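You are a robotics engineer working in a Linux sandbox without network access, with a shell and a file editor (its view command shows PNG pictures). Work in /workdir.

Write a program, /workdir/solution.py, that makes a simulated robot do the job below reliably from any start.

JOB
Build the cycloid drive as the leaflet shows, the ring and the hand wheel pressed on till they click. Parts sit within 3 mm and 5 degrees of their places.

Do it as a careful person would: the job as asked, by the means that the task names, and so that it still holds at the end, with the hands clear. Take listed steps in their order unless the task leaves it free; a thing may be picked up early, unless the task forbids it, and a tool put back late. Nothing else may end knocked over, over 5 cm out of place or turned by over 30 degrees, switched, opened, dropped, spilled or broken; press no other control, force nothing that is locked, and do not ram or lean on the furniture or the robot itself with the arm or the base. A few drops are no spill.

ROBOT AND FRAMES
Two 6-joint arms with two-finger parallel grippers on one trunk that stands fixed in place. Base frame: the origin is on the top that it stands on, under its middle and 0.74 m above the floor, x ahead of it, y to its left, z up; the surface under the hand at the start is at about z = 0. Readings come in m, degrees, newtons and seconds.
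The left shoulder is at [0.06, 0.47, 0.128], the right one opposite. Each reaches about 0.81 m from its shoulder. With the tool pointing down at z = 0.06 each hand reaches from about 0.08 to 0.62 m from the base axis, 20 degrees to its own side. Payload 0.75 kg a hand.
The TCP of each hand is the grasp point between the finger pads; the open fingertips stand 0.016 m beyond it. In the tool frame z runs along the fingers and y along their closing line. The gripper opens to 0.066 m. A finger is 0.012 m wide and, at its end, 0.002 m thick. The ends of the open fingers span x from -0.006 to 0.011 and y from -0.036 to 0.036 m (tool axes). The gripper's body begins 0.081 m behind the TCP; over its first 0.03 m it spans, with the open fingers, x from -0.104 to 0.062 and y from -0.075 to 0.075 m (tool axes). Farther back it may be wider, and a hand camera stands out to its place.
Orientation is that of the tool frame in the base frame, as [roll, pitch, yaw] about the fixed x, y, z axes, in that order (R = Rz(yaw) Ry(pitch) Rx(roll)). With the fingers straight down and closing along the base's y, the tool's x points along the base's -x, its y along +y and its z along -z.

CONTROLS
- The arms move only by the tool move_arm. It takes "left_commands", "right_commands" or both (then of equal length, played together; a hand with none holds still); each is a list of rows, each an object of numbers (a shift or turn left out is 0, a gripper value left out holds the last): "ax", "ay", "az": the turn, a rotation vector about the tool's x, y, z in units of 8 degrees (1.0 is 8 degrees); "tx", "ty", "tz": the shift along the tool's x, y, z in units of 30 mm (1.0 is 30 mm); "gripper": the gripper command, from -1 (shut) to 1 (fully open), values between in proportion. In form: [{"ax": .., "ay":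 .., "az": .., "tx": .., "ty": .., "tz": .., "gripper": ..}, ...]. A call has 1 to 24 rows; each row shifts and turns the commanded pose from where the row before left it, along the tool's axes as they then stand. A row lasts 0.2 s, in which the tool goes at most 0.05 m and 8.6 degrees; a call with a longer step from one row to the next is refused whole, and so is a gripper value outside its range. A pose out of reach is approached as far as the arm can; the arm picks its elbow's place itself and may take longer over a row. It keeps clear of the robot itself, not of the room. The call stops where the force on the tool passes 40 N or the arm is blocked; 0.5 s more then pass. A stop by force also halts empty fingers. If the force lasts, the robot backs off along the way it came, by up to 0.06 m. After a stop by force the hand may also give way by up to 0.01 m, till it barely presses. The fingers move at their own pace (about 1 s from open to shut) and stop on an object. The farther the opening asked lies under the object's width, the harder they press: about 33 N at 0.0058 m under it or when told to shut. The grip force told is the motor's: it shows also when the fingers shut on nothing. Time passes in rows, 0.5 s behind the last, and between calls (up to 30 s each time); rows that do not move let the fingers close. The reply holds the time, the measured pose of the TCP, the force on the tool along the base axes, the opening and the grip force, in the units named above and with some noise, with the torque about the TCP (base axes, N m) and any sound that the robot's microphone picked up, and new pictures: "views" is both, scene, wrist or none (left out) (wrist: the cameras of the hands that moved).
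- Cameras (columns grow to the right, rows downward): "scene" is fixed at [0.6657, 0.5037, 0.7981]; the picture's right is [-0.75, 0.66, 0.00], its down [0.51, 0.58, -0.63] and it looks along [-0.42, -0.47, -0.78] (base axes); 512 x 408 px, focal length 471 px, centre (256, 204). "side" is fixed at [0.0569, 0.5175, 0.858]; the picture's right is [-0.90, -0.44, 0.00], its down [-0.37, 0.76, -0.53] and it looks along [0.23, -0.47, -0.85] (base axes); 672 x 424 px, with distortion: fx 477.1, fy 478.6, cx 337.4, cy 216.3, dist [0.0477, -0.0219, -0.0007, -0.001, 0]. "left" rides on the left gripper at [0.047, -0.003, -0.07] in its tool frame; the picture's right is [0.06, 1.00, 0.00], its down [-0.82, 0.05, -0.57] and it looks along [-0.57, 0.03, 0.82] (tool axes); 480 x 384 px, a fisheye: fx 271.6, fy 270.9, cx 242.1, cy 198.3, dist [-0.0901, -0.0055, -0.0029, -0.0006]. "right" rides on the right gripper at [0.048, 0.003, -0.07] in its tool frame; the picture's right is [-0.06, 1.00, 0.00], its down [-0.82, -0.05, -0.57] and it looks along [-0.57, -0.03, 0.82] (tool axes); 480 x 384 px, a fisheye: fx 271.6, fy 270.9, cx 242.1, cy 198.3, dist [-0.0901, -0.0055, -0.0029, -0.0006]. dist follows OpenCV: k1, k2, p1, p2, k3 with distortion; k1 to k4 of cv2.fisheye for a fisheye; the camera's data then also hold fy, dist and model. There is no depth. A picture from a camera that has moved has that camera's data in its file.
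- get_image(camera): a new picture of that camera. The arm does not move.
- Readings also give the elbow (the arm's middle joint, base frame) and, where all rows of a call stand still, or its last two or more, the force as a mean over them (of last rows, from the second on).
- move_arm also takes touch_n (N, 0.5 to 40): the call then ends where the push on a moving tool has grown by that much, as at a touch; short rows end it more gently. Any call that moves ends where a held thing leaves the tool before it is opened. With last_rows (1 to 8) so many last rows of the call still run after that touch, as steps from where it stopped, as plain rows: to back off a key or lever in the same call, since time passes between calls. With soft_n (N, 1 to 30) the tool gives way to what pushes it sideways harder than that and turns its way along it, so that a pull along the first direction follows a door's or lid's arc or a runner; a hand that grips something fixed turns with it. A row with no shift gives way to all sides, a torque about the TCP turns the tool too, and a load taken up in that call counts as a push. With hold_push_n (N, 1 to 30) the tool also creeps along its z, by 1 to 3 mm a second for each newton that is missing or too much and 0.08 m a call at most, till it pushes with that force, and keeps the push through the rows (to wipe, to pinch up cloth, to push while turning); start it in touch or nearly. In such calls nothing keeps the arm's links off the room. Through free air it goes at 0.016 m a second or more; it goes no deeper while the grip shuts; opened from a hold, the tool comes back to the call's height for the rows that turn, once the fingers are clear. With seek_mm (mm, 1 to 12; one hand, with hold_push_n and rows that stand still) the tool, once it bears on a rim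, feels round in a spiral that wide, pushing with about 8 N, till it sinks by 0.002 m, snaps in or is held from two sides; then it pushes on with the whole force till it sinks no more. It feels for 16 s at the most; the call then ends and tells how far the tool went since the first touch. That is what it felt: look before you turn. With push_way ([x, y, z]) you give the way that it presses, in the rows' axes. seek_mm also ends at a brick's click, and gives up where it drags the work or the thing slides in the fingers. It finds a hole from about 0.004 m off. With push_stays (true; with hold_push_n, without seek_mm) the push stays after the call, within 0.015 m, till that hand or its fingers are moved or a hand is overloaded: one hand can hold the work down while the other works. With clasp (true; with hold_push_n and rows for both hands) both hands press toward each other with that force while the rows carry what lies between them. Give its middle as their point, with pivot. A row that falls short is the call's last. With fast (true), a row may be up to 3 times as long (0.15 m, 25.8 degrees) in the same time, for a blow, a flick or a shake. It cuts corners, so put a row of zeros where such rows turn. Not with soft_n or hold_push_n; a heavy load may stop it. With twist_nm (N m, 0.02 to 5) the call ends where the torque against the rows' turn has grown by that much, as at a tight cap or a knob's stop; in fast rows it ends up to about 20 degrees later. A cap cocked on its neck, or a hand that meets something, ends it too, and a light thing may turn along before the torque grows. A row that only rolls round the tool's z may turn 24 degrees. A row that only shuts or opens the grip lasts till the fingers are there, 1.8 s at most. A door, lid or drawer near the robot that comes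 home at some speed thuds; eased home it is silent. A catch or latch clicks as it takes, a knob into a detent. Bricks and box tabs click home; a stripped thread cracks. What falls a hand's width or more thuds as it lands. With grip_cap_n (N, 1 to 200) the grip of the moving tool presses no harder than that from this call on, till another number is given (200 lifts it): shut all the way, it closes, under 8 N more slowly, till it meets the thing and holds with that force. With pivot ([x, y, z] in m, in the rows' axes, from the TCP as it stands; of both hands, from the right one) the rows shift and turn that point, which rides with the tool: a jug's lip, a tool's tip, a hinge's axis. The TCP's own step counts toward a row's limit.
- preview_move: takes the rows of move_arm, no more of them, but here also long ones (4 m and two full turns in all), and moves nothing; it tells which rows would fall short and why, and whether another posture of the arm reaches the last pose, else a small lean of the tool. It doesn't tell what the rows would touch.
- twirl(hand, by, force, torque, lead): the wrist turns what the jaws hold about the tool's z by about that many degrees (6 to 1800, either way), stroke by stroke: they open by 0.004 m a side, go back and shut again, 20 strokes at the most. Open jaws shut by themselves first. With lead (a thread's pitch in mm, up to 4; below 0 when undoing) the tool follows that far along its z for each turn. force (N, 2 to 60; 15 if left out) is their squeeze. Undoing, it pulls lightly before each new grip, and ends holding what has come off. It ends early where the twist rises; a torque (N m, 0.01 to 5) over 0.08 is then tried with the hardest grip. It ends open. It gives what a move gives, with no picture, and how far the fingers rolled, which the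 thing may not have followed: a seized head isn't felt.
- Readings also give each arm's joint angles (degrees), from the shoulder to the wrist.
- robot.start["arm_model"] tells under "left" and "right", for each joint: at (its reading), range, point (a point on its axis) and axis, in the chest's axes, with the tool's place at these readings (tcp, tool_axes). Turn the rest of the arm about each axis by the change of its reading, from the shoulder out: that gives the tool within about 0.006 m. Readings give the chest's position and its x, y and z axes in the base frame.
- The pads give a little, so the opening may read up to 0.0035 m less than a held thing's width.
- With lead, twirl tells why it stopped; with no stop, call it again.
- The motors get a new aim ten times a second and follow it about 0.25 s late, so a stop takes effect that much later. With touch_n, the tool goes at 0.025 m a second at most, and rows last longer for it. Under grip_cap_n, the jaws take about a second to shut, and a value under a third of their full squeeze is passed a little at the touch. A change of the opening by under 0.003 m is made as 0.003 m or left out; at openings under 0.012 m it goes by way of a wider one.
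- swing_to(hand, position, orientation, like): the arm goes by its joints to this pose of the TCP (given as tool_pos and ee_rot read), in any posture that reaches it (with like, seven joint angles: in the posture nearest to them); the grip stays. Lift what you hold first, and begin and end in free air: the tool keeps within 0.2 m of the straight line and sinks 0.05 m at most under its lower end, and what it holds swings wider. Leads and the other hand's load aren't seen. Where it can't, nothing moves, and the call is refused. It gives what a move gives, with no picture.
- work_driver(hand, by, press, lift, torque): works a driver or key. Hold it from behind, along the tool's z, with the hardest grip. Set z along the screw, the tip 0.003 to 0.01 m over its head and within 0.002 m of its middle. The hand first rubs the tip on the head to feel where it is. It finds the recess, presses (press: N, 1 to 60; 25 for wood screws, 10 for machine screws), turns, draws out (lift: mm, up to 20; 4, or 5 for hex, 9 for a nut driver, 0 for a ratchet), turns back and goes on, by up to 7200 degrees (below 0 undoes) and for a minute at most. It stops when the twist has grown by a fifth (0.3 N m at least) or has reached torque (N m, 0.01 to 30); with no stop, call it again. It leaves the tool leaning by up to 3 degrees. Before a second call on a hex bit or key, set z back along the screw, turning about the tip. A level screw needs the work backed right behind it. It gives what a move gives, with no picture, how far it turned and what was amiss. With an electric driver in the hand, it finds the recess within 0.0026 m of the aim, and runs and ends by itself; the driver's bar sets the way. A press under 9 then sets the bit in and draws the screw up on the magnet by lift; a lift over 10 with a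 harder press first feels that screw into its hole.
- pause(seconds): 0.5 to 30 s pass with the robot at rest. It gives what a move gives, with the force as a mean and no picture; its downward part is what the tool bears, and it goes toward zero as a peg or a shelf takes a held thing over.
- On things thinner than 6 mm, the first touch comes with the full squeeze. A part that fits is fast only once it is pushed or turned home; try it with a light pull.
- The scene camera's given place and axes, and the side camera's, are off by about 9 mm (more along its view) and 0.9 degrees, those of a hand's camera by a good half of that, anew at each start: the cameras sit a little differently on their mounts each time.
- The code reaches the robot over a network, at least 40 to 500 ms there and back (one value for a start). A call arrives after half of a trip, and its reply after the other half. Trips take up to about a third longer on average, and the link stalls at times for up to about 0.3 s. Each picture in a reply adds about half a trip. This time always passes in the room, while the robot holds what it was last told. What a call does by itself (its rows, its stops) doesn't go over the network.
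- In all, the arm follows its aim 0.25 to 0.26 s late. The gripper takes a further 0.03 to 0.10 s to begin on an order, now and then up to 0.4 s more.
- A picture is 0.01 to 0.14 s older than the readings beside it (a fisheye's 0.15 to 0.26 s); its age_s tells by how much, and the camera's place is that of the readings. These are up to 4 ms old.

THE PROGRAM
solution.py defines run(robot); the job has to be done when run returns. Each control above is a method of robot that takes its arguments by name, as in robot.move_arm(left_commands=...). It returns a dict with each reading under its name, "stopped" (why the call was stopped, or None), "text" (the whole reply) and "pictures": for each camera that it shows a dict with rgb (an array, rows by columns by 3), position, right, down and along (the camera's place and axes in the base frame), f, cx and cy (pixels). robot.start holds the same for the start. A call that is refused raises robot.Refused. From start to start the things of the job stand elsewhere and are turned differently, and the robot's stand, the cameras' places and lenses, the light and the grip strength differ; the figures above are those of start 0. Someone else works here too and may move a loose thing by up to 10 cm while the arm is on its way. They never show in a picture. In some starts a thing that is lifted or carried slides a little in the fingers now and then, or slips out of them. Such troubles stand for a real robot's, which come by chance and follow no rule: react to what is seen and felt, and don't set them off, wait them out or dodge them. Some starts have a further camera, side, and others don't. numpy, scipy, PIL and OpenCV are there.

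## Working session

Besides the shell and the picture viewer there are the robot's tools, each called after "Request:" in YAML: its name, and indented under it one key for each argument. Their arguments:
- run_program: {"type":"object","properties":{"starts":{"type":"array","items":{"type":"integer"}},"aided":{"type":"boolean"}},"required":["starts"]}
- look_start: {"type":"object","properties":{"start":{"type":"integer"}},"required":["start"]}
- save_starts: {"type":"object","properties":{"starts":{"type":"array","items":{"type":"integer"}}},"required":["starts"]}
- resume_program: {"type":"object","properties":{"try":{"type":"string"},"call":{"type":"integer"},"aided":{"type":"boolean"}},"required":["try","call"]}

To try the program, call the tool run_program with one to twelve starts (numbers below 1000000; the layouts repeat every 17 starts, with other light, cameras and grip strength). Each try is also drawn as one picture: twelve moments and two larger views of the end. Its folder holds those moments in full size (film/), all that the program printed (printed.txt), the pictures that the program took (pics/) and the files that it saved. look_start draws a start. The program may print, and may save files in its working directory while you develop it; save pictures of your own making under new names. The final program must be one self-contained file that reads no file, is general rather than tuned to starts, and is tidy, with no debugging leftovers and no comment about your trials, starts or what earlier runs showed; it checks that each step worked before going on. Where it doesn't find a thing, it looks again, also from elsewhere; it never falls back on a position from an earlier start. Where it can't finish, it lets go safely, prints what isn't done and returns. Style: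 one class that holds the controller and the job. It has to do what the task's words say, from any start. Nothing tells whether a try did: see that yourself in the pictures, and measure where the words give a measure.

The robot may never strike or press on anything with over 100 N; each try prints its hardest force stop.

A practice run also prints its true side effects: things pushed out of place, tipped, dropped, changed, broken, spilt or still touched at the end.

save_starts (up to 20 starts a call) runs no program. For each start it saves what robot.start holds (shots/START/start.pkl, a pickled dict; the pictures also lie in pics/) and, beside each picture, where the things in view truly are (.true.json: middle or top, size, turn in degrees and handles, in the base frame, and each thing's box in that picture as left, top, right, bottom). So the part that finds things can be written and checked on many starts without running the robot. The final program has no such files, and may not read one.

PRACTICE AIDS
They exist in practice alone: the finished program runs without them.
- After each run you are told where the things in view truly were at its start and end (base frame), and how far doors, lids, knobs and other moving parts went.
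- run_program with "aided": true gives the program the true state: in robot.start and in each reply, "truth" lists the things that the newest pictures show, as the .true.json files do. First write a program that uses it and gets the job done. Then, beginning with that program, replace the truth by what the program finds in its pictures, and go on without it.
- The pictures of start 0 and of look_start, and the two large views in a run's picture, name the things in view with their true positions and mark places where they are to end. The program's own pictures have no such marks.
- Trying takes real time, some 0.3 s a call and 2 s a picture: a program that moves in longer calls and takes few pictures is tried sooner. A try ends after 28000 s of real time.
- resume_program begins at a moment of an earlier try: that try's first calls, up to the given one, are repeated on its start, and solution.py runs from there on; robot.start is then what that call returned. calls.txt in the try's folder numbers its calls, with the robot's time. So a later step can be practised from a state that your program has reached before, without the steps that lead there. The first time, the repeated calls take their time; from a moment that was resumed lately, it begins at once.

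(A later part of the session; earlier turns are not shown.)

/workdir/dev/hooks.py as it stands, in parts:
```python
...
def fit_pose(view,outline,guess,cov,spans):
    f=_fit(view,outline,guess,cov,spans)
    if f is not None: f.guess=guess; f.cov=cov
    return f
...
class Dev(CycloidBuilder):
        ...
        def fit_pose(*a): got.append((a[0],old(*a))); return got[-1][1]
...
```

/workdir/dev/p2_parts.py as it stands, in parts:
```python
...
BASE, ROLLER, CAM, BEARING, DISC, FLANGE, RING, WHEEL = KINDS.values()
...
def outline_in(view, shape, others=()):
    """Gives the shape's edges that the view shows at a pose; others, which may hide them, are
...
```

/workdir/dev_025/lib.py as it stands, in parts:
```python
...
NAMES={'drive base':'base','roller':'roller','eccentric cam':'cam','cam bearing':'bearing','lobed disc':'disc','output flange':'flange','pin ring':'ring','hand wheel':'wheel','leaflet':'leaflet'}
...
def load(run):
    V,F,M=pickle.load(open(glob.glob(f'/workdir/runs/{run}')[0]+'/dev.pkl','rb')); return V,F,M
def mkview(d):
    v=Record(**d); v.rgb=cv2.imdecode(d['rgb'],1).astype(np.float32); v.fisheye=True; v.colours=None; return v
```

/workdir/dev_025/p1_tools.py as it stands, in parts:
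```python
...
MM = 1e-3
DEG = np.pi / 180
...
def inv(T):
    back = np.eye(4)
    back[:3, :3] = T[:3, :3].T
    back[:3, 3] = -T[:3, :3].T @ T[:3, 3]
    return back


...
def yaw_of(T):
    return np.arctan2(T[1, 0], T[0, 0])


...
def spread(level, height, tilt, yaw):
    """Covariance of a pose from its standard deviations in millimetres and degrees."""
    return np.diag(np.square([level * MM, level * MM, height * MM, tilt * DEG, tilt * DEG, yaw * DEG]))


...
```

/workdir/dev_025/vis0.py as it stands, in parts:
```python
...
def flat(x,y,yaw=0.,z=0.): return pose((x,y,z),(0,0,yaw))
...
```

View /workdir/dev/g.png

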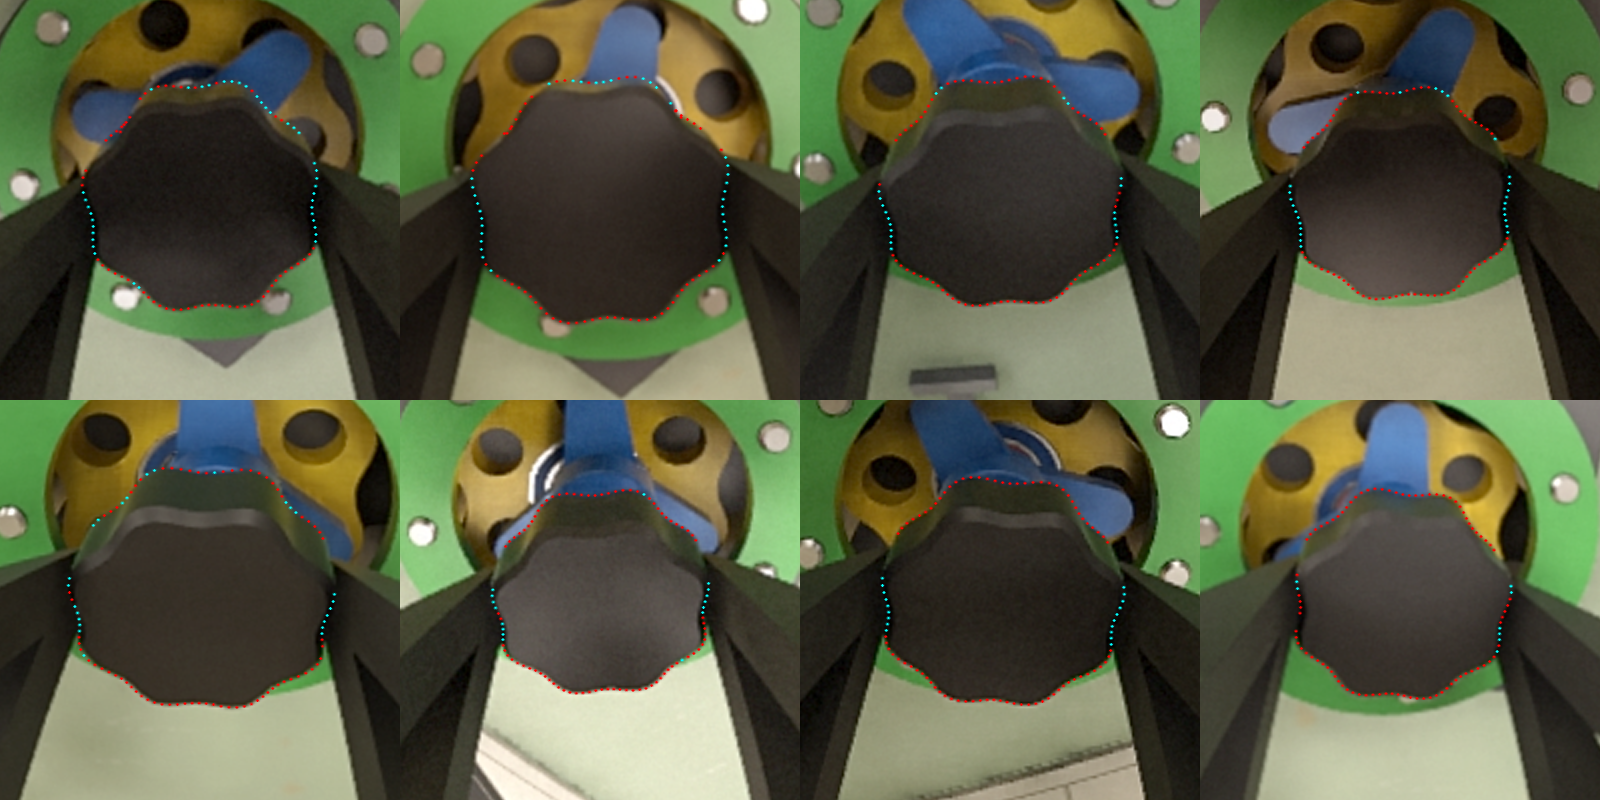

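```bash
cd /workdir && cat > dev/t38.py <<'EOF'
exec(open('/workdir/dev/lib.py').read())
def ys(v):
    t={NAMES.get(x['name']):x['yaw'] for x in v['truth']}
    return np.array([np.nan if n not in t or 'base' not in t else (t[n]-t['base']+p/2)%p-p/2 for n,p in(('cam',360),('flange',120),('disc',60),('wheel',45))])
E=[]
for run in sorted(glob.glob('runs/03[45]_start*')):
    V,F,M=pickle.load(open(run+'/dev.pkl','rb'))
    last=[i for i,f in enumerate(F) if f['tag']=='insp' and f['name']=='flange'][-2:]
    wi=[i for i,f in enumerate(F) if f['tag']=='insp' and f['name']=='wheel']
    est=[yaw_of(inv(F[i]['guess'])@F[i]['T'])/DEG for i in last]
    a=ys(V[F[last[-1]]['view']]); b=ys(V[F[wi[0]]['view']]); c=ys(V[F[wi[3]]['view']]) if len(wi)>3 else b*np.nan
    # fit the flange with the wheel on
    out=[]
    for i in wi[:4]:
        v=mkview(V[F[i]['view']]); base=[f for f in F[:i] if f['name']=='base' and f['view']==F[i]['view']][-1]['T']
        k=np.round((yaw_of(inv([f for f in F[:last[-1]] if f['name']=='base'][-1]['T'])@F[last[-1]]['guess']))/(120*DEG))
        seat=base@flat(0,0,k*120*DEG,11.5*MM)
        others=[(BASE.shape,base,False),(RING.shape,base@flat(z=0.028),False),(WHEEL.shape,F[i]['guess'],False)]
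        f=fit_pose(v,outline_in(v,FLANGE.shape,others),seat,spread(0.8,1,0.7,6),(6,4,3,2,2))
        out.append((round(yaw_of(inv(seat)@f.T)/DEG,1),round(f.share,2)) if f else None)
    print(run[5:8]+run[-4:],'true cam,fl: start',a[:2],'on',b[:2]-a[:2],'pressed',c[:2]-a[:2],'wheel',b[3],c[3],'est',np.round(est,1),*['%.1f/%.2f'%o if o else None for o in out])
EOF
python3 dev/t38.py
```

```text
034t165 true cam,fl: start [1. 1.] on [0. 0.] pressed [-1.  0.] wheel 4.0 4.0 est [1.  0.7] 0.3/0.88 1.0/0.91 0.3/0.83 0.7/0.91
034t166 true cam,fl: start [0. 1.] on [-1.  0.] pressed [0. 0.] wheel -1.0 0.0 est [0.7 1. ] 1.0/0.98 1.2/0.98 0.9/0.94 1.1/1.00
034t167 true cam,fl: start [1. 1.] on [0. 0.] pressed [0. 0.] wheel -1.0 -1.0 est [1.3 1.1] 1.2/0.93 1.0/0.93 0.8/0.96 0.9/1.00
034t168 true cam,fl: start [-1.  2.] on [0. 0.] pressed [0. 0.] wheel -2.0 -3.0 est [2.3 2.5] 2.4/0.95 2.3/0.91 2.1/0.91 2.1/0.93
034t169 true cam,fl: start [-1.  0.] on [0. 0.] pressed [0. 0.] wheel 1.0 1.0 est [-0.5 -0.5] -0.4/1.00 -0.7/0.63 -0.3/0.87 -0.3/0.96
034t170 true cam,fl: start [0. 1.] on [-1.  0.] pressed [-1.  0.] wheel 1.0 0.0 est [0.5 0.5] 1.1/0.92 0.9/0.96 0.6/0.96 0.8/0.94
034t171 true cam,fl: start [ 2. -1.] on [1. 1.] pressed [1. 1.] wheel -1.0 -1.0 est [-0.8 -0.8] 0.2/1.00 -0.2/0.88 0.5/0.93 -0.2/0.92
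034t172 true cam,fl: start [-1.  0.] on [0. 0.] pressed [-1.  0.] wheel -1.0 -1.0 est [0.6 0.7] 0.7/0.96 1.2/0.67 0.4/0.96 0.2/0.74
034t173 true cam,fl: start [0. 2.] on [ 0. -1.] pressed [-1. -1.] wheel 0.0 -1.0 est [1.6 1.5] 1.7/0.85 1.9/0.92 1.4/0.98 1.8/0.90
034t174 true cam,fl: start [0. 0.] on [1. 0.] pressed [1. 0.] wheel -1.0 0.0 est [0.3 0.1] 0.5/0.91 0.5/0.92 0.5/0.94 0.5/0.90
034t205 true cam,fl: start [ 2. -1.] on [0. 1.] pressed [0. 2.] wheel -1.0 0.0 est [-0.7 -0.3] 0.4/0.98 -0.1/0.90 0.8/0.92 0.2/0.96
034t207 true cam,fl: start [-1.  0.] on [0. 0.] pressed [0. 0.] wheel 0.0 -1.0 est [0.4 0.4] 0.8/0.89 0.5/0.84 0.0/1.00 0.5/0.84
035t165 true cam,fl: start [1. 0.] on [0. 0.] pressed [-1.  0.] wheel 1.0 1.0 est [-0.1  0.2] -0.0/0.96 0.7/0.96 0.0/0.84 0.3/0.98
035t169 true cam,fl: start [-1.  0.] on [-1.  0.] pressed [-1.  0.] wheel 0.0 0.0 est [0.3 0.3] -0.4/0.94 -0.5/0.67 -0.0/0.96 0.1/0.90
035t175 true cam,fl: start [0. 2.] on [0. 0.] pressed [0. 0.] wheel 1.0 1.0 est [1.1 1.5] 1.3/0.90 1.6/0.85 1.1/0.90 1.1/0.81
035t176 true cam,fl: start [-2. -1.] on [-1.  0.] pressed [-1.  0.] wheel -1.0 -1.0 est [-0.4 -0.6] -0.9/0.89 -1.1/0.83 -0.8/0.89 -1.0/0.83
035t177 true cam,fl: start [0. 2.] on [0. 0.] pressed [ 0. -1.] wheel 2.0 2.0 est [1.  1.1] 0.1/0.56 1.2/0.71 1.2/0.98 1.0/0.96
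035t178 true cam,fl: start [0. 0.] on [0. 0.] pressed [0. 0.] wheel -1.0 -1.0 est [-0.1 -0.2] 0.2/0.98 -0.2/0.94 0.3/0.94 -0.2/0.94
035t179 true cam,fl: start [0. 1.] on [0. 0.] pressed [0. 1.] wheel -1.0 -1.0 est [1.  1.1] 1.2/0.96 1.2/0.90 1.6/0.98 1.3/0.90
035t180 true cam,fl: start [2. 1.] on [3. 2.] pressed [3. 2.] wheel -4.0 -3.0 est [1.7 1.9] 3.7/0.96 3.8/0.67 3.8/1.00 3.9/0.87
035t181 true cam,fl: start [ 3. -2.] on [1. 1.] pressed [1. 1.] wheel 1.0 0.0 est [-1.3 -1.5] -0.9/0.91 -1.1/0.90 -1.3/0.82 -1.3/0.90
035t182 true cam,fl: start [ 0. -2.] on [0. 1.] pressed [0. 1.] wheel -4.0 -4.0 est [-2.  -1.4] -1.0/0.91 -0.6/1.00 -1.3/0.85 -0.9/0.98
035t183 true cam,fl: start [0. 0.] on [-1.  0.] pressed [0. 0.] wheel -3.0 -3.0 est [0.3 0.2] 0.0/0.92 0.4/0.96 0.1/0.98 0.1/0.98
035t184 true cam,fl: start [0. 0.] on [0. 1.] pressed [0. 1.] wheel 1.0 1.0 est [0.3 0.5] 1.2/0.84 0.7/0.91 0.9/0.92 1.0/0.94
```

```bash
cd /workdir; ls; wc -l dev/p*.py; cp -r dev dev_035 2>/dev/null; du -sh dev_035
```

```text
dev
dev_019
dev_023
dev_025
log.txt
pics
runs
shots
solution.py
start0
   436 dev/p1_tools.py
   337 dev/p2_parts.py
   525 dev/p3_class.py
   692 dev/p4_job.py
    26 dev/pecks.py
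    33 dev/plan_test.py
    13 dev/plot.py
     3 dev/probe.py
    10 dev/puts.py
  2075 total
497M	dev_035
```

```bash
cd /workdir; cat dev/p4_job.py | head -520
```

```text
    # ------------------------------------------------------------ planning

    def seats(self, kind):
        """The free places for this kind of part, in the base's frame."""
        x, z = np.array(kind.seat) * MM
        places = [flat(px * MM, py * MM, 0, z) for px, py in PINS] if kind is ROLLER else [flat(x, 0, 0, z)]
        return [seat for seat in places
                if all(part.kind is not kind or apart(part.seat, seat) > 0.01 for part in self.built)]

    def effort(self, arm, kind, T, spared):
        """What it costs to take or leave a part with the tool at T, coming from above."""
        cost = self.strain(arm, T, open_gap(kind), spared)
        return cost if cost == np.inf else cost + self.strain(arm, raised(T, 0.048), open_gap(kind), spared)

    def transfer(self, things, targets, spared=(), leans=LEANS):
        """The cheapest way for one arm to take one of the things, all of a kind, to one of the poses."""
        kind, best = things[0].kind, Record(cost=np.inf)
        yaws = np.array(kind.holds)[:, 3]
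        turns = yaws[:, None] - yaws
        misfit = np.where(abs(wrap(turns, kind.period)) < 1e-3, 0, np.inf) if kind.period else 0 * turns
        for lean, arm in product(leans, self.arms):
            extra = (lean / (10 * DEG)) ** 2 + unsuited(kind, lean) + 0.5 * arm.parked
            extra += 1.5 * self.flops.count((arm.name, lean))
            if extra >= best.cost:
                continue
            grasps = [grasp(hold, lean) for hold in kind.holds]
            takes = np.array([[self.effort(arm, kind, thing.T @ G, [thing]) for G in grasps] for thing in things])
            if takes.min() == np.inf:
                continue
            puts = np.array([[self.effort(arm, kind, T @ G, [*things, *spared]) for G in grasps] for T in targets])
            total = extra + takes.min(0)[:, None] + puts.min(0) + misfit
            take, put = np.unravel_index(total.argmin(), total.shape)
            if total[take, put] < best.cost:
                best = Record(cost=total[take, put], arm=arm, lean=lean, grasp=grasps[take], gap=open_gap(kind),
                              thing=things[takes[:, take].argmin()], target=targets[puts[:, put].argmin()])
        return best

    def free_spots(self, kind, spared=()):
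        """Bare places on the table between the arms, the roomiest and best reached first."""
        xy = lattice(np.arange(0.1, 0.45, 0.02), np.arange(-0.24, 0.241, 0.02))
        points = np.c_[xy, np.zeros(len(xy))]
        rooms = [np.linalg.norm(xy - thing.T[:2, 3], axis=1) - thing.kind.radius * MM
                 for thing in self.loose + self.rests if not any(thing is other for other in spared)]
        rooms += [np.linalg.norm((abs(carry(inv(self.base.T), points)[:, :2]) - 0.062).clip(0), axis=1),
                  behind_leaflet(carry(inv(self.leaflet), points)).max(1) - 0.05, np.hypot(*xy.T) - 0.1]
        room = np.min(rooms, 0) - kind.radius * MM
        far = np.max([np.linalg.norm(xy - SHOULDER[hand][:2], axis=1) for hand in HANDS], 0)
        order = np.argsort(far.clip(0.53) - room.clip(0, 0.03) + 0.1 * abs(xy[:, 0] - 0.24))
        return [xy[i] for i in order if room[i] > 0.008]

    def ferry(self, things, targets):
        """A first leg to a place on the table from where the part can be taken on to one of the poses."""
        kind, best = things[0].kind, Record(cost=np.inf)
        for count, spot in enumerate(self.free_spots(kind, things)[:30]):
            for yaw in np.arange(3) / 3 * kind.period if kind.period else [0]:
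                stop = Record(kind=kind, T=flat(*spot, yaw))
                second = self.transfer([stop], targets, [self.base, *things])
                if second.cost < best.cost:
                    first = self.transfer(things, [stop.T], leans=np.r_[LEANS, STEEP_LEANS])
                    first.cost += second.cost
                    best = min(best, first, key=lambda plan: plan.cost)
            if best.cost < 3 + count:
                break
        return best

    def best_target(self, arm, targets, spared=()):
        """Of the poses, and those that look the same, the one to which the held part is best brought."""
        kind = arm.held.kind
        turns = np.arange(0, TURN - 1e-6, kind.period or TURN / 36)
        options = [T @ flat(yaw=turn) for T in targets for turn in turns]
        tools = [T @ inv(arm.held.in_hand) for T in options]
        costs = [self.effort(arm, kind, T, spared) + 0.2 * abs(joints_for(arm.name, T)[5] - arm.q[5]) for T in tools]
        return options[np.argmin(costs)] if min(costs) < np.inf else None

    # ------------------------------------------------------------ taking a part

    def pick(self, plan):
        """Takes a part as planned. Tells whether it did; if the part has moved, a new plan is needed."""
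        arm, thing, kind = plan.arm, plan.thing, plan.thing.kind
        planned = thing.T
        above = top_of(kind, planned) - carry(planned @ plan.grasp, TIP)[2]
        self.travel(arm, raised(planned @ plan.grasp, max(above + 0.03, 0.045)), FULL_GAP)
        if thing.place == 'table' and not self.still_there(arm, thing, plan.grasp):
            return False
        self.grip(arm, plan.gap)
        if not self.thread(arm, lambda: raised(thing.T @ plan.grasp, above), TIP, kind.leeway * MM,
                           lambda: self.measure(self.look(arm), thing), PECKS[:8]):
            self.rise(arm, 0.04)
            return False
        self.settle(arm, thing.T @ plan.grasp, level=1.1 * MM, height=0.8 * MM, tries=4)
        self.measure(self.look(arm), thing)
        self.grip(arm, 0)
        thing.in_hand = inv(self.tool(arm)) @ thing.T
        thing.in_hand[1, 3] -= carry(thing.in_hand @ plan.grasp, TIP)[1]
        arm.held = thing
        self.forget(thing)
        if thing.foot:
            self.rests.append(Record(kind=kind, T=thing.T))
        self.check_grip(arm)
        self.check_hold(self.look(arm))
        self.rise(arm, 0.045)
        return True

    def still_there(self, arm, thing, hold):
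        """Whether a loose part is still fit to be taken by this hold. If it is gone, looks round for it."""
        kind, before = thing.kind, thing.T
        if any(thing is other for other in self.restock(self.look(arm), kind, before)):
            return (abs(wrap(yaw_of(thing.T) - yaw_of(before))) < 25 * DEG
                    and self.effort(arm, kind, thing.T @ hold, [thing]) < np.inf)
        self.forget(thing)
        known = len(self.loose)
        for view in self.look_round(before[:3, 3], 0.26):
            self.restock(view, kind, before)
            if len(self.loose) > known:
                break
        return False

    def forget(self, thing):
        self.loose = [other for other in self.loose if other is not thing]

    def rise(self, arm, height):
        T = self.tool(arm)
        self.drive(arm, [self.aim(arm, raised(T, share * height)) for share in (0.3, 1)], speed=0.012, free=False)

    def gripped(self, arm):
        return abs(arm.gap - (arm.held.kind.width - 1) * MM) < 3.5 * MM

    def check_grip(self, arm):
        if not self.gripped(arm):
            raise Trouble(f'the {arm.held.kind.name} is not held as it should be')

    def check_hold(self, view):
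        """Measures how the part sits between the fingers, where it may have slid. Tells whether it is seen."""
        thing, to_camera = view.arm.held, inv(view.mount)
        outline = outline_in(view, whole(thing.kind))
        doubt = spread(0.8, 0.8, 1.5, 2 if thing.kind.period else 0.1)
        fit = fit_pose(view, outline, to_camera @ thing.in_hand, doubt, (7, 5, 3, 2, 2))
        share = fit.share if fit else 0
        if share < 0.6:     # only then, since a wide search also finds false fits
            slid = []
            for swing in np.arange(-24, 25, 4) * DEG:
                T = to_camera @ pose(TIP, (0, swing, 0)) @ pose(-TIP) @ thing.in_hand
                shifts = lattice(np.arange(-6, 7) * MM, [0], np.arange(-4, 9) * MM) @ (view.mount @ T)[:3, :3]
                edges = outline(T)
                if len(edges) >= 14:
                    scores = edge_scores(view, edges, T, shifts, 1.5)
                    slid.append((scores.max(), T @ pose(shifts[scores.argmax()])))
            slid.sort(key=lambda entry: -entry[0])
            fits = filter(None, (fit_pose(view, outline, T, doubt, (5, 3, 2, 2)) for _, T in slid[:3]))
            fit = max((other for other in fits if other.share > max(share + 0.2, 0.65)),
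                      key=lambda other: other.share, default=fit)
        return self.accept_hold(view, fit)

    def accept_hold(self, view, fit):
        if fit is None or fit.share < 0.55:
            return False
        view.arm.held.in_hand = view.mount @ fit.T
        return True

    # ------------------------------------------------------------ putting a part down

    def holding(self, arm, T):
        """The tool's pose that has the held part at T."""
        return T @ inv(arm.held.in_hand)

    def lower(self, arm, T, point, push, speed=0.003):
        """Lowers a point of the tool in steps to its place at pose T, or till it bears on something.
        Tells how high over that place it stays."""
        def height():
            return (carry(self.tool(arm), point) - carry(T, point))[2]

        aim = height()
        while True:
            aim = max(aim - 0.009, -push)
            self.drive(arm, [self.nearest(arm, raised(T, aim), point)[0]], speed, free=False)
            if aim == -push or height() > aim + 0.009:
                return height()

    def thread(self, arm, mouth, point, leeway, watch, pecks):
        """Brings a point of the tool down past a tight place, at which mouth() gives the tool's pose.
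        Before each try, watch() measures things anew. Tells whether it went in.

        An arm that bears on a rim slides away from its shoulder, so it comes down on the near side."""
        pushes = PUSHES[:1] if arm.held and arm.held.kind in ON_SHAFT else PUSHES
        for count, (x, y) in enumerate(pecks):
            near = about_z(arm.q[0])[:, 0] * -1.5 * MM
            self.settle(arm, pose(near + (x, y, 0.004)) @ mouth(), point, 2.5 * leeway, 2 * MM)
            if not watch():
                return False
            self.settle(arm, pose(near + (x, y, 0.003)) @ mouth(), point, leeway, 1.5 * MM)
            for push, sunk, share in pushes:
                height = self.lower(arm, pose(share * near + (x, y, 0)) @ mouth(), point, push, 0.0011)
                if height < -(sunk if arm.held else 0.0027):
                    return True
            self.rise(arm, 0.005 - min(height, 0))
            if count % 4 == 3:
                self.anchor(arm)
        return False

    def let_go(self, arm):
        thing = arm.held
        thing.T = self.tool(arm) @ thing.in_hand
        self.drive(arm, [arm.q], free=False)
        arm.held = None
        for _ in range(3):
            self.grip(arm, open_gap(thing.kind))
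            self.rise(arm, 0.05)
            self.grip(arm, FULL_GAP)
            if arm.gap > FULL_GAP - 4 * MM:
                break
            self.rise(arm, -0.046)      # the part hangs on the spread fingers
        return thing

    def set_down(self, arm, wish=None):
        """Stands the held part on a bare place of the table, if it can at the pose wished for. A part that
        was taken lying is turned as upright as the table lets the hand, and tips onto its foot from there."""
        thing, kind = arm.held, arm.held.kind
        self.check_grip(arm)
        self.check_hold(self.look(arm))
        swing = pose(TIP, (0, np.sign(thing.in_hand[0, 2]) * 2 * DEG, 0)) @ pose(-TIP)
        while carry(inv(thing.in_hand), HAND_BULK)[:, 2].min() < 0.016 and thing.in_hand[2, 2] > -0.95:
            thing.in_hand = swing @ thing.in_hand
        T = self.place_for(arm, wish)
        if T is None:       # it can't be stood up, so it is put down as it lies
            thing.in_hand = inv(grasp(kind.holds[0], 0))
            T = self.place_for(arm, None)
        if T is None:
            raise Trouble(f'there is no place to put the {kind.name} down')
        self.travel(arm, self.holding(arm, raised(T, 0.04)))
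        self.check_grip(arm)
        self.settle(arm, self.holding(arm, raised(T, 0.01)), level=2 * MM, height=2 * MM)
        self.lower(arm, self.holding(arm, T), thing.in_hand[:3, 3], 0.004)
        self.list_as_loose(self.let_go(arm), 0.)

    def place_for(self, arm, wish):
        yaw = yaw_of(self.tool(arm) @ arm.held.in_hand)
        places = ([] if wish is None else [wish]) + [flat(*spot, yaw) for spot in self.free_spots(arm.held.kind)[:80]]
        return next((T for T in (self.best_target(arm, [place]) for place in places) if T is not None), None)

    def list_as_loose(self, thing, foot):
        thing.place, thing.foot, thing.T = 'table', foot, flat(*thing.T[:2, 3], yaw_of(thing.T), foot)
        self.loose.append(thing)

    # ------------------------------------------------------------ putting a part in

    def check_base(self, view, anew=True):
        if not self.see_base(view, anew):
            self.base_lost = True
            raise Trouble('the base is not where it was')

    def watch(self, arm, anew=False):
        """Measures the held part and the base in one picture."""
        view = self.look(arm)
        self.check_grip(arm)
        self.check_hold(view)
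        self.check_base(view, anew)
        return True

    def insert(self, arm):
        """Takes the held part to a free seat and leaves it there."""
        kind = arm.held.kind
        for _ in range(4):
            base = self.base.T
            target = self.best_target(arm, [base @ seat for seat in self.seats(kind)], [self.base])
            if target is None:
                raise Trouble(f'the {kind.name} can\'t reach its seat as it is held')
            seat, tool = inv(base) @ target, self.holding(arm, target)
            self.travel(arm, raised(tool, self.summit() + 0.012 - seat[2, 3]))
            self.watch(arm, anew=True)
            change = inv(tool) @ self.holding(arm, self.base.T @ seat)
            if np.linalg.norm(change[:3, 3]) < 0.008 and np.linalg.norm(untwist(change)[3:]) < 6 * DEG:
                break
        pecks = PECKS[:3] if kind is WHEEL else PECKS       # a wheel that misses swings round in the fingers
        for height, shift, leeway in kind.gates:
            gate = pose((shift * MM, 0, height * MM - seat[2, 3])) @ seat
            if not self.thread(arm, lambda: self.holding(arm, self.base.T @ gate), arm.held.in_hand[:3, 3],
                               leeway * MM, lambda: self.watch(arm), pecks):
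                raise Trouble(f'the {kind.name} does not go on')
        if kind not in ON_SHAFT:        # those slide down by themselves
            self.lower(arm, self.holding(arm, self.base.T @ seat), arm.held.in_hand[:3, 3], 0.003)
        self.enter(self.let_go(arm), seat)

    def enter(self, part, seat):
        """Counts a part as built; it has yet to be checked."""
        part.place, part.seat, part.checked = 'base', seat, False
        self.built.append(part)

    def inspect(self, view, part):
        """A part's pose relative to its seat, or None if the view doesn't show it there."""
        seat = inv(view.T) @ self.base.T @ part.seat
        doubt = spread(0.8, 1, 0.7, 6 if part.kind.period else 0.1)
        fit = fit_pose(view, self.outline(view, part), seat, doubt, (6, 4, 3, 2, 2))
        seen = fit and fit.share > (0.45 if part.kind is WHEEL else 0.58)
        return inv(seat) @ fit.T if seen and in_place(part.kind, inv(seat) @ fit.T) else None

    def check_seat(self, part):
        """How high a part lies over its seat and how it is turned, or None unless two views show it there."""
        arm = next((arm for arm in self.arms if not arm.parked), self.arms[0])
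        found = []
        for views in ([self.look(arm)], self.look_round(self.base.T[:3, 3], 0.19)):
            for view in views:
                T = self.inspect(view, part) if self.see_base(view, anew=True) else None
                found += [] if T is None else [(T[2, 3], yaw_of(T))]
                if len(found) == 2:
                    height, turn = np.mean(found, 0)
                    return Record(height=height, turn=turn)
        return None

    def press(self, arm):
        """Pushes straight down, harder and harder, till something clicks."""
        for force in (6, 11, 16, 21, 26, 31):
            levers = joint_effects(arm.name, arm.q, carry(chain(arm.name, arm.q)[0], TIP))[2]
            self.drive(arm, [arm.q - force * levers / STIFFNESS], speed=0.004, free=False)
            self.send(arm, [{'tx': 0.}])
            if self.clicked:
                break
        self.drive(arm, [arm.q], free=False)

    def reach_over_base(self, kind, holds, gap, turns=(0,)):
        """Brings the open fingers of the better placed arm to one of the holds, given in the base's frame,
        with room for the turns. Fingers in line with the shoulder don't turn the wheel when the arm slides;
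        fingers in line with the cam's throw don't push the disc round."""
        sweep = np.unique(np.linspace(min(0, *turns), max(0, *turns), 4))

        def cost(option):
            arm, lean, hold = option
            T = self.base.T @ grasp(hold, lean)
            askew = (np.cos(yaw_of(T) - joints_for(arm.name, T)[0]) ** 2 * (kind is WHEEL)
                     + np.cos(hold[3]) ** 2 * (kind is CAM))
            efforts = [self.effort(arm, kind, self.base.T @ flat(yaw=turn) @ grasp(hold, lean), [self.base])
                       for turn in sweep]
            return (lean / (5 * DEG)) ** 2 + 3 * askew + arm.parked + max(efforts)

        best = min(product(self.arms, LEANS, holds), key=cost)
        if cost(best) == np.inf:
            raise Trouble(f'the {kind.name} on the base is out of reach')
        arm, G = best[0], grasp(best[2], best[1])
        self.travel(arm, raised(self.base.T @ G, 0.04), gap)
        self.check_base(self.look(arm))
        self.settle(arm, raised(self.base.T @ G, 0.014), level=MM, height=2.5 * MM)
        self.settle(arm, self.base.T @ G, level=0.8 * MM, height=0.9 * MM)
        return arm

    def press_ring(self):
        """The ring has to be pressed evenly, so the fingers spread in its bore and bear on both sides of it.
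        If that fails, they take each of the three lines between the flange's spokes in turn."""
        lines = holds((0, 0, 29.5), 6, 30 * DEG)
        self.presses += 1
        arm = self.reach_over_base(RING, lines if self.presses == 1 else lines[self.presses % 3::3], 0.057)
        self.grip(arm, FULL_GAP)
        try:
            self.press(arm)
        finally:
            self.grip(arm, 0.056)
        self.rise(arm, 0.05)
        self.grip(arm, FULL_GAP)

    def press_wheel(self):
        arm = self.reach_over_base(WHEEL, holds((0, 0, 64), 24), 0.014)
        self.lower(arm, raised(self.tool(arm), -0.005), TIP, 0.002)
        self.press(arm)
        self.rise(arm, 0.05)
        self.grip(arm, FULL_GAP)

    def round_shaft(self):
        """Gives close views of the cam's shaft from four sides, one by one."""
        anew = True
        for yaw in np.arange(4) * TURN / 4:
            options = [(arm, self.base.T @ grasp((10 * np.cos(yaw), 10 * np.sin(yaw), 56, yaw), lean), lean)
                       for arm in self.arms for lean in LEANS[LEANS < OVERHEAD]]
            costs = [self.strain(arm, T, FULL_GAP, [self.base]) + 9 * arm.parked + 5 * abs(lean)
                     for arm, T, lean in options]
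            if min(costs) < np.inf:
                arm, T, _ = options[np.argmin(costs)]
                self.travel(arm, T, FULL_GAP)
                view = self.look(arm)
                self.check_base(view, anew)
                anew = False
                yield view

    def built_part(self, kind):
        return next(part for part in self.built if part.kind is kind)

    def cam_turn(self):
        """By how much the cam is turned from its place, while its eccentric is still in sight."""
        turns = []
        for view in self.round_shaft():
            guess = inv(view.T) @ self.base.T @ self.built_part(CAM).seat
            fit = fit_pose(view, outline_in(view, SUNK_CAM), guess, spread(1.5, 0.2, 0.05, 20), (7, 5, 3, 2, 2))
            if fit and fit.share > 0.55:
                turns.append(yaw_of(inv(guess) @ fit.T))
        return np.mean(turns) if turns else 0.

    def disc_throw(self):
        """The way from the middle of the shaft to that of the disc in the base's frame, or None."""
        disc, throws = self.built_part(DISC), []
        for view in self.round_shaft():
            base = inv(view.T) @ self.base.T
            fits = [fit_pose(view, outline_in(view, SHAFT_END), base, spread(1, 0.05, 0.05, 0.1), (5, 3, 2, 2)),
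                    fit_pose(view, self.outline(view, disc), base @ disc.seat, spread(1.5, 0.1, 0.1, 5),
                             (7, 5, 3, 2, 2))]
            if all(fit and fit.share > 0.55 for fit in fits):
                throws.append(carry(inv(base), fits[1].T[:3, 3]) - carry(inv(base), fits[0].T[:3, 3]))
        return np.mean(throws, 0) if len(throws) > 2 else None

    def turn(self, kind, holds, *turns):
        """Grips a part on the base's axis by one of the holds and brings it to each of the turns in order."""
        arm = self.reach_over_base(kind, holds, open_gap(kind), turns)
        self.grip(arm, 0)
        start = inv(self.base.T) @ self.tool(arm)
        try:
            for turn in turns:
                goal, _ = self.nearest(arm, self.base.T @ flat(yaw=turn) @ start, TIP, 2 * MM)
                self.drive(arm, [goal], free=False)
        finally:
            self.grip(arm, open_gap(kind))
        self.rise(arm, 0.04)
        self.grip(arm, FULL_GAP)

    def true_cam(self):
        """The bearing and the disc turn the light cam as they go on, so it is turned back by its shaft."""
        for allowed in np.array([2, 2.5, 3, 4]) * DEG:
            turn = self.cam_turn()
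            if abs(turn) < allowed:
                return
            self.turn(CAM, SHAFT_HOLDS, -turn)

    def rock_cam(self, *stops):
        """Turns the cam through the stops, which count from where it stood before it was rocked."""
        self.turn(CAM, SHAFT_HOLDS, *(stop - self.rocked for stop in stops))
        self.rocked = stops[-1]

    def true_hidden_cam(self):
        """The flange hides the cam and may have turned it too. The disc shows by how much: it trails the
        cam by the same play either way, so the cam is rocked to both sides and back to the true middle."""
        trails, error = {1: [], -1: []}, None
        for side in (1, -1, 1, -1):
            self.rock_cam(*[-side * ROCK] * (self.rocked * side >= 0), side * ROCK)
            throw = self.disc_throw()
            trails[side] += [] if throw is None else [-side * carry(flat(yaw=-self.rocked), throw)[1]]
            if all(trails.values()):
                forth, back = max(trails[1]), max(trails[-1])
                error = (back - forth) / 2 / (THROW * MM)
                if forth + back > DISC_PLAY:
                    break
        middle = -(error or 0.)
        self.rock_cam(middle - side * FLANGE_PLAY, middle)
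        self.rocked = 0.
        if error is None:
            print('The disc is not seen well enough to check the turn of the cam.')
        self.cam_true = abs(middle) < 12 * DEG
        if self.cam_true:
            self.true_flange()

    def true_flange(self):
        """Drags the flange to the middle of its play with a small turn of the cam, there and back."""
        for _ in range(2):
            seen = self.check_seat(self.built_part(FLANGE))
            if seen is None or abs(seen.turn) < 2.5 * DEG:
                return
            self.turn(CAM, SHAFT_HOLDS, np.sign(seen.turn) * FLANGE_PLAY + seen.turn, 0)

    def true_wheel(self, wheel, seen, wish):
        """The wheel takes the cam along if it turns as it is pressed on, so it is turned back as it was."""
        for _ in range(3):
            if seen is None or (abs(seen.turn - wish) < 2.2 * DEG and abs(seen.turn) < 3.5 * DEG):
                return
            self.turn(WHEEL, holds((0, 0, 47), 8, seen.turn), wish - seen.turn)
            seen = self.check_seat(wheel)

    def finish(self, part):
        """Checks that the part sits at its seat, and does what else it needs there."""
        kind = part.kind
        before = seen = self.check_seat(part)
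        if kind in (RING, WHEEL) and not self.clicked and (seen or kind is WHEEL):
            (self.press_ring if kind is RING else self.press_wheel)()
            seen = self.check_seat(part)
            if not self.clicked and seen and (kind is WHEEL or seen.height > 1.3 * MM):
                raise Trouble(f'the {kind.name} has not clicked')
        if not seen and not (kind is WHEEL and self.clicked):
            self.built.pop()
            raise Trouble(f'the {kind.name} is not at its seat')
        if kind in (BEARING, DISC):
            self.true_cam()
        if kind is WHEEL:
            self.true_wheel(part, seen, np.clip(before.turn if before else 0, -2.5 * DEG, 2.5 * DEG))
        part.checked = True

    # ------------------------------------------------------------ parts that fell

    def find_missing(self, kind):
        """Gets back a part that fell or was overlooked."""
        for place in self.likely_places(kind):
            thing = self.examine(kind, place)
            if thing and self.recover(thing):
                return
        raise Trouble(f'a {kind.name} is still missing')

    def likely_places(self, kind):
        """Where to look for a missing part: on the base, then wherever a survey shows its colour."""
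        yield self.base.T[:2, 3]
        views = [view for arm in self.arms for view in self.survey(arm)]
        rows = [row for view in views for row in spots([view], kind, TABLE, self.leaflet)]
        rows = [row for row in rows if np.linalg.norm(row[1:] - self.base.T[:2, 3]) > 0.06]
        yield from (row[1:] for row in distinct(rows, self.whereabouts(kind), 0.02)[:6])

    def recover(self, thing):
        """Lists a found part as built or as loose; if it lies badly, stands it on the table first."""
        kind = thing.kind
        seat = next((seat for seat in self.seats(kind) if in_place(kind, inv(self.base.T @ seat) @ thing.T)), None)
        foot = kind.lies * MM * (thing.T[2, 3] > kind.lies * MM / 2)
        if seat is not None:
            self.enter(thing, seat)
        elif tilt_of(thing.T) < 4 * DEG and abs(thing.T[2, 3] - foot) < 3 * MM and not self.on_base(thing.T[:2, 3]):
            self.list_as_loose(thing, foot)
        else:
            plan = self.rescue(thing)
            if plan.cost == np.inf or not self.pick(plan):
                return False
```

```bash
cd /workdir; rm -rf dev_035; mkdir dev_035; cp dev/*.py dev_035/; sed -n 520,700p dev/p4_job.py; cat dev/build.py; cat dev/endgame.py; cat dev/t38.py
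```

```text
                return False
            self.set_down(plan.arm)
        return True

    def whereabouts(self, kind):
        """Where the known parts of a kind are."""
        return ([thing.T[:2, 3] for thing in self.loose if thing.kind is kind]
                + [(self.base.T @ part.seat)[:2, 3] for part in self.built if part.kind is kind])

    def examine(self, kind, place):
        """Looks closely for a part near a place, however it lies. Gives it, or None."""
        views = list(self.look_round(np.r_[place, 0.01], 0.19))
        if np.linalg.norm(place - self.base.T[:2, 3]) < 0.12:
            for view in views:
                self.see_base(view, anew=view is views[0])
        return self.identify(views, kind, place)

    def identify(self, views, kind, place):
        """The part near a place, other than the known ones, whose edges and colour suit all the views."""
        rows = [np.r_[row, max(lift + (kind.bands[0] - min(kind.height / 2, 6)) * MM, 5 * MM)]
                for lift in np.arange(-9, 46, 9) * MM
                for row in spots(views, kind, place + [[-0.075], [0.075]], self.leaflet, lift)]
        rows = [row for row in rows if np.linalg.norm(row[1:3] - place) < 0.075
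                and not all(against_leaflet(view, row[1:], self.leaflet) for view in views)]
        best, most = None, 0.65
        for _, *middle in distinct(rows, self.whereabouts(kind), 0.011)[:4]:
            for T in self.likely_poses(views, kind, middle):
                thing = Record(kind=kind, place='fallen', T=T, foot=0.)
                self.follow(views, thing, spread(3, 3, 10, 10), 7)
                share = self.follow(views, thing, spread(1.5, 1.5, 4, 4), 3)
                if (share > most and distinct([np.r_[0, thing.T[:2, 3]]], self.whereabouts(kind), 0.008)
                        and np.mean([self.colour_share(view, thing) for view in views]) > 0.3):
                    best, most = thing, share
        return best

    def colour_share(self, view, thing):
        """How much of a fallen part a view has in its colour, where no known thing accounts for that."""
        kind, eye = thing.kind, view.T[:3, 3]
        points = carry(thing.T, bulk(kind))
        colours, seen = colours_at(view, points[None])
        seen = seen[0] & (points[:, 2] > -2 * MM)
        alike = against_leaflet(view, points, self.leaflet)
        for other, T in self.assembly():
            own_points, own_eye = carry(inv(T), points), carry(inv(T), eye)
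            seen &= ~hidden(other.shape, own_points, own_eye)
            backed = hidden(other.shape, own_points, 2 * own_points - own_eye)
            alike[backed] = other is kind or (kind is WHEEL and other is BASE)
        return (kind.colour(*colours)[0] * (seen & ~alike)).mean()

    def likely_poses(self, views, kind, middle):
        """The poses of a fallen part, with its middle near a point, that suit the views best."""
        shifts = lattice(*[np.linspace(-1, 1, 7) * max(kind.radius / 4, 7) * MM] * 2, np.linspace(-8, 8, 5) * MM)
        outlines = [self.outline(view, Record(kind=kind, place='fallen')) for view in views]
        found = []
        for posture in postures(kind):
            T, scores = pose(middle) @ posture, np.zeros(len(shifts))
            for view, outline in zip(views, outlines):
                edges = outline(inv(view.T) @ T)
                if len(edges) >= 14:
                    edges = edges[::len(edges) // 80 + 1]
                    scores += edge_scores(view, edges, inv(view.T) @ T, shifts @ T[:3, :3], 1 + kind.radius / 25)
            found.append((scores.max(), pose(shifts[scores.argmax()]) @ T))
        return [T for _, T in sorted(found, key=lambda entry: -entry[0])[:10]]

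    def rescue(self, thing):
        """The best way to take a fallen part: with the fingers level, clear of what lies round it, and
        leaning so that they can stand it up."""
        kind, best = thing.kind, Record(cost=np.inf)
        close = [other for other in self.loose if apart(other.T, thing.T) < (other.kind.radius + kind.radius + 30) * MM]
        round_it = self.assembly() + [(other.kind, other.T) for other in close]
        for hold, lean, play in product(kind.holds, np.arange(-90, 91, 5) * DEG, (kind.play, 6)):
            G = grasp(hold, lean) @ pose((0, 0, 3 * MM * abs(np.sin(lean))))
            T, gap = thing.T @ G, (kind.width + play) * MM
            cost = (lean / (20 * DEG)) ** 2 + unsuited(kind, lean) + (T[2, 1] / 0.1) ** 2 + 2 * (play < kind.play)
            if cost >= best.cost or T[2, 2] > -0.5:
                continue
            fingers = carry(T, finger_bulk(gap))
            cost += 0.5 * (sum(inside(other.shape, carry(inv(where), fingers)).sum() for other, where in round_it)
                           + (fingers[:, 2] < 0).sum())
            for arm in self.arms:
                total = cost + self.effort(arm, kind, T, [self.base, *close]) if cost < best.cost else np.inf
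                if total < best.cost:
                    best = Record(cost=total, arm=arm, thing=thing, grasp=G, gap=gap)
        return best

    # ------------------------------------------------------------ the job

    def add_part(self, kind):
        """Takes a loose part to its seat, or to a place from where the other arm can."""
        things = [thing for thing in self.loose if thing.kind is kind]
        targets = [self.base.T @ seat for seat in self.seats(kind)]
        plan = direct = self.transfer(things, targets, [self.base])
        if direct.cost > 8:
            plan = min(direct, self.ferry(things, targets), key=lambda way: way.cost + 4 * (way is not direct))
        if plan.cost == np.inf:
            raise Trouble(f'the {kind.name} is out of reach')
        self.flops.append((plan.arm.name, plan.lean))
        if not self.pick(plan):
            return
        self.flops = []
        if plan is direct:
            self.insert(plan.arm)
        else:
            self.set_down(plan.arm, plan.target)

    def free_hands(self):
        """Draws the hands back after a step went wrong, and puts down what they hold."""
        for arm in self.arms:
            if arm.parked:
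                continue
            if arm.held and not self.gripped(arm):
                self.grip(arm, arm.gap + arm.held.kind.play * MM)
                arm.held = None
            self.rise(arm, 0.05)
            self.anchor(arm)
            if arm.held:
                self.set_down(arm)
            self.grip(arm, FULL_GAP)
        self.upset = self.cam_true = False

    def step(self, kind):
        """Does the next thing that the parts of this kind need."""
        if self.upset:
            self.free_hands()
        elif not self.ready:
            self.get_ready()
        elif self.base_lost:
            self.regain_base()
        elif self.built and not self.built[-1].checked:
            self.finish(self.built[-1])
        elif sum(thing.kind is kind for thing in self.loose) < len(self.seats(kind)):
            self.find_missing(kind)
        elif kind is WHEEL and not self.cam_true:
            self.true_hidden_cam()
        else:
            self.add_part(kind)

    def done(self, kind):
        return not self.seats(kind) and all(part.checked for part in self.built if part.kind is kind)

    def build(self):
        """Puts in all the parts in their order, as far as that can be done."""
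        for kind in PARTS:
            patience, self.clicked = 40 + 4 * len(self.seats(kind)), False
            while not self.done(kind):
                if patience < 0:
                    return
                try:
                    self.step(kind)
                    patience -= 1
                except (Trouble, np.linalg.LinAlgError) as trouble:
                    print(f'Trying again: {trouble}.')
                    self.upset = True
                    patience -= 4

    def run(self):
        self.build()
        for _ in range(3):
            try:
                if self.upset:
                    self.free_hands()
                for arm in self.arms:
                    self.park(arm)
                break
            except Trouble as trouble:
                print(f'The hands are not clear yet: {trouble}.')
                self.upset = True
        undone = [kind.name for kind in PARTS if not self.done(kind)]
        print(f'Not done: {", ".join(undone)}.' if undone else 'The drive is built.')


def run(robot):
    CycloidBuilder(robot).run()
import sys,zlib,base64,glob
src=''.join(open(f).read() for f in sorted(glob.glob('/workdir/dev/p[0-9]_*.py')))
if len(sys.argv)>1:
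    state=base64.b64encode(zlib.compress(open(sys.argv[2],'rb').read())).decode() if len(sys.argv)>2 else ''
    src+=open('/workdir/dev/hooks.py').read()+f'STATE={state!r}\n'+open(sys.argv[1]).read()
compile(src,'solution.py','exec'); open('/workdir/solution.py','w').write(src); print(len(src.split('\n')),'lines')
import re,glob,sys,ast,numpy as np
for run in sorted(sum((glob.glob(f'runs/{a}_start*') for a in sys.argv[1:]),[])):
    out=[]; on=False; by=None
    for l in open(run+'/log.txt'):
        m=re.search(r'base TRUE \[[^]]*\] yaw (\S+)',l)
        if m: by=float(m.group(1))
        w=lambda y:'%+d'%((float(y)-by+180)%360-180)
        m=re.search(r'DONE (ring|wheel) .* cam TRUE \[[^]]*\] yaw (\S+)',l)
        if m: on=True; out.append(m.group(1)[0].upper()+w(m.group(2)))
        if not on: continue
        m=re.search(r'\] (TURNED|THROW) (\{.*\})',l)
        if m:
            d=ast.literal_eval(m.group(2))
            if m.group(1)=='TURNED': out.append('%s%+.0f>%s'%(d['kind'][0],d['turns'][-1],d['ys'][0]))
            elif d['throw']:
                a=np.radians(d['ys'][0]); out.append('(%.2f)'%(-np.sin(a)*d['throw'][0]+np.cos(a)*d['throw'][1]))
            else: out.append('(None)')
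        m=re.search(r'PICK wheel (\w).* lean (\S+)',l)
        if m: out.append('P%s%s'%m.groups())
        m=re.search(r'lower wheel.*TRUE \[[^]]*\] yaw (\S+)',l)
        if m: out.append('w'+w(m.group(1)))
        m=re.search(r'INSPECT wheel .* yaw (\S+)',l)
        if m: out.append('i'+m.group(1))
    print(run[5:8]+run[-4:],*out)
exec(open('/workdir/dev/lib.py').read())
def ys(v):
    t={NAMES.get(x['name']):x['yaw'] for x in v['truth']}
    return np.array([np.nan if n not in t or 'base' not in t else (t[n]-t['base']+p/2)%p-p/2 for n,p in(('cam',360),('flange',120),('disc',60),('wheel',45))])
E=[]
for run in sorted(glob.glob('runs/03[45]_start*')):
    V,F,M=pickle.load(open(run+'/dev.pkl','rb'))
    last=[i for i,f in enumerate(F) if f['tag']=='insp' and f['name']=='flange'][-2:]
    wi=[i for i,f in enumerate(F) if f['tag']=='insp' and f['name']=='wheel']
    est=[yaw_of(inv(F[i]['guess'])@F[i]['T'])/DEG for i in last]
    a=ys(V[F[last[-1]]['view']]); b=ys(V[F[wi[0]]['view']]); c=ys(V[F[wi[3]]['view']]) if len(wi)>3 else b*np.nan
    # fit the flange with the wheel on
    out=[]
    for i in wi[:4]:
        v=mkview(V[F[i]['view']]); base=[f for f in F[:i] if f['name']=='base' and f['view']==F[i]['view']][-1]['T']
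        k=np.round((yaw_of(inv([f for f in F[:last[-1]] if f['name']=='base'][-1]['T'])@F[last[-1]]['guess']))/(120*DEG))
        seat=base@flat(0,0,k*120*DEG,11.5*MM)
        others=[(BASE.shape,base,False),(RING.shape,base@flat(z=0.028),False),(WHEEL.shape,F[i]['guess'],False)]
        f=fit_pose(v,outline_in(v,FLANGE.shape,others),seat,spread(0.8,1,0.7,6),(6,4,3,2,2))
        out.append((round(yaw_of(inv(seat)@f.T)/DEG,1),round(f.share,2)) if f else None)
    print(run[5:8]+run[-4:],'true cam,fl: start',a[:2],'on',b[:2]-a[:2],'pressed',c[:2]-a[:2],'wheel',b[3],c[3],'est',np.round(est,1),*['%.1f/%.2f'%o if o else None for o in out])
```

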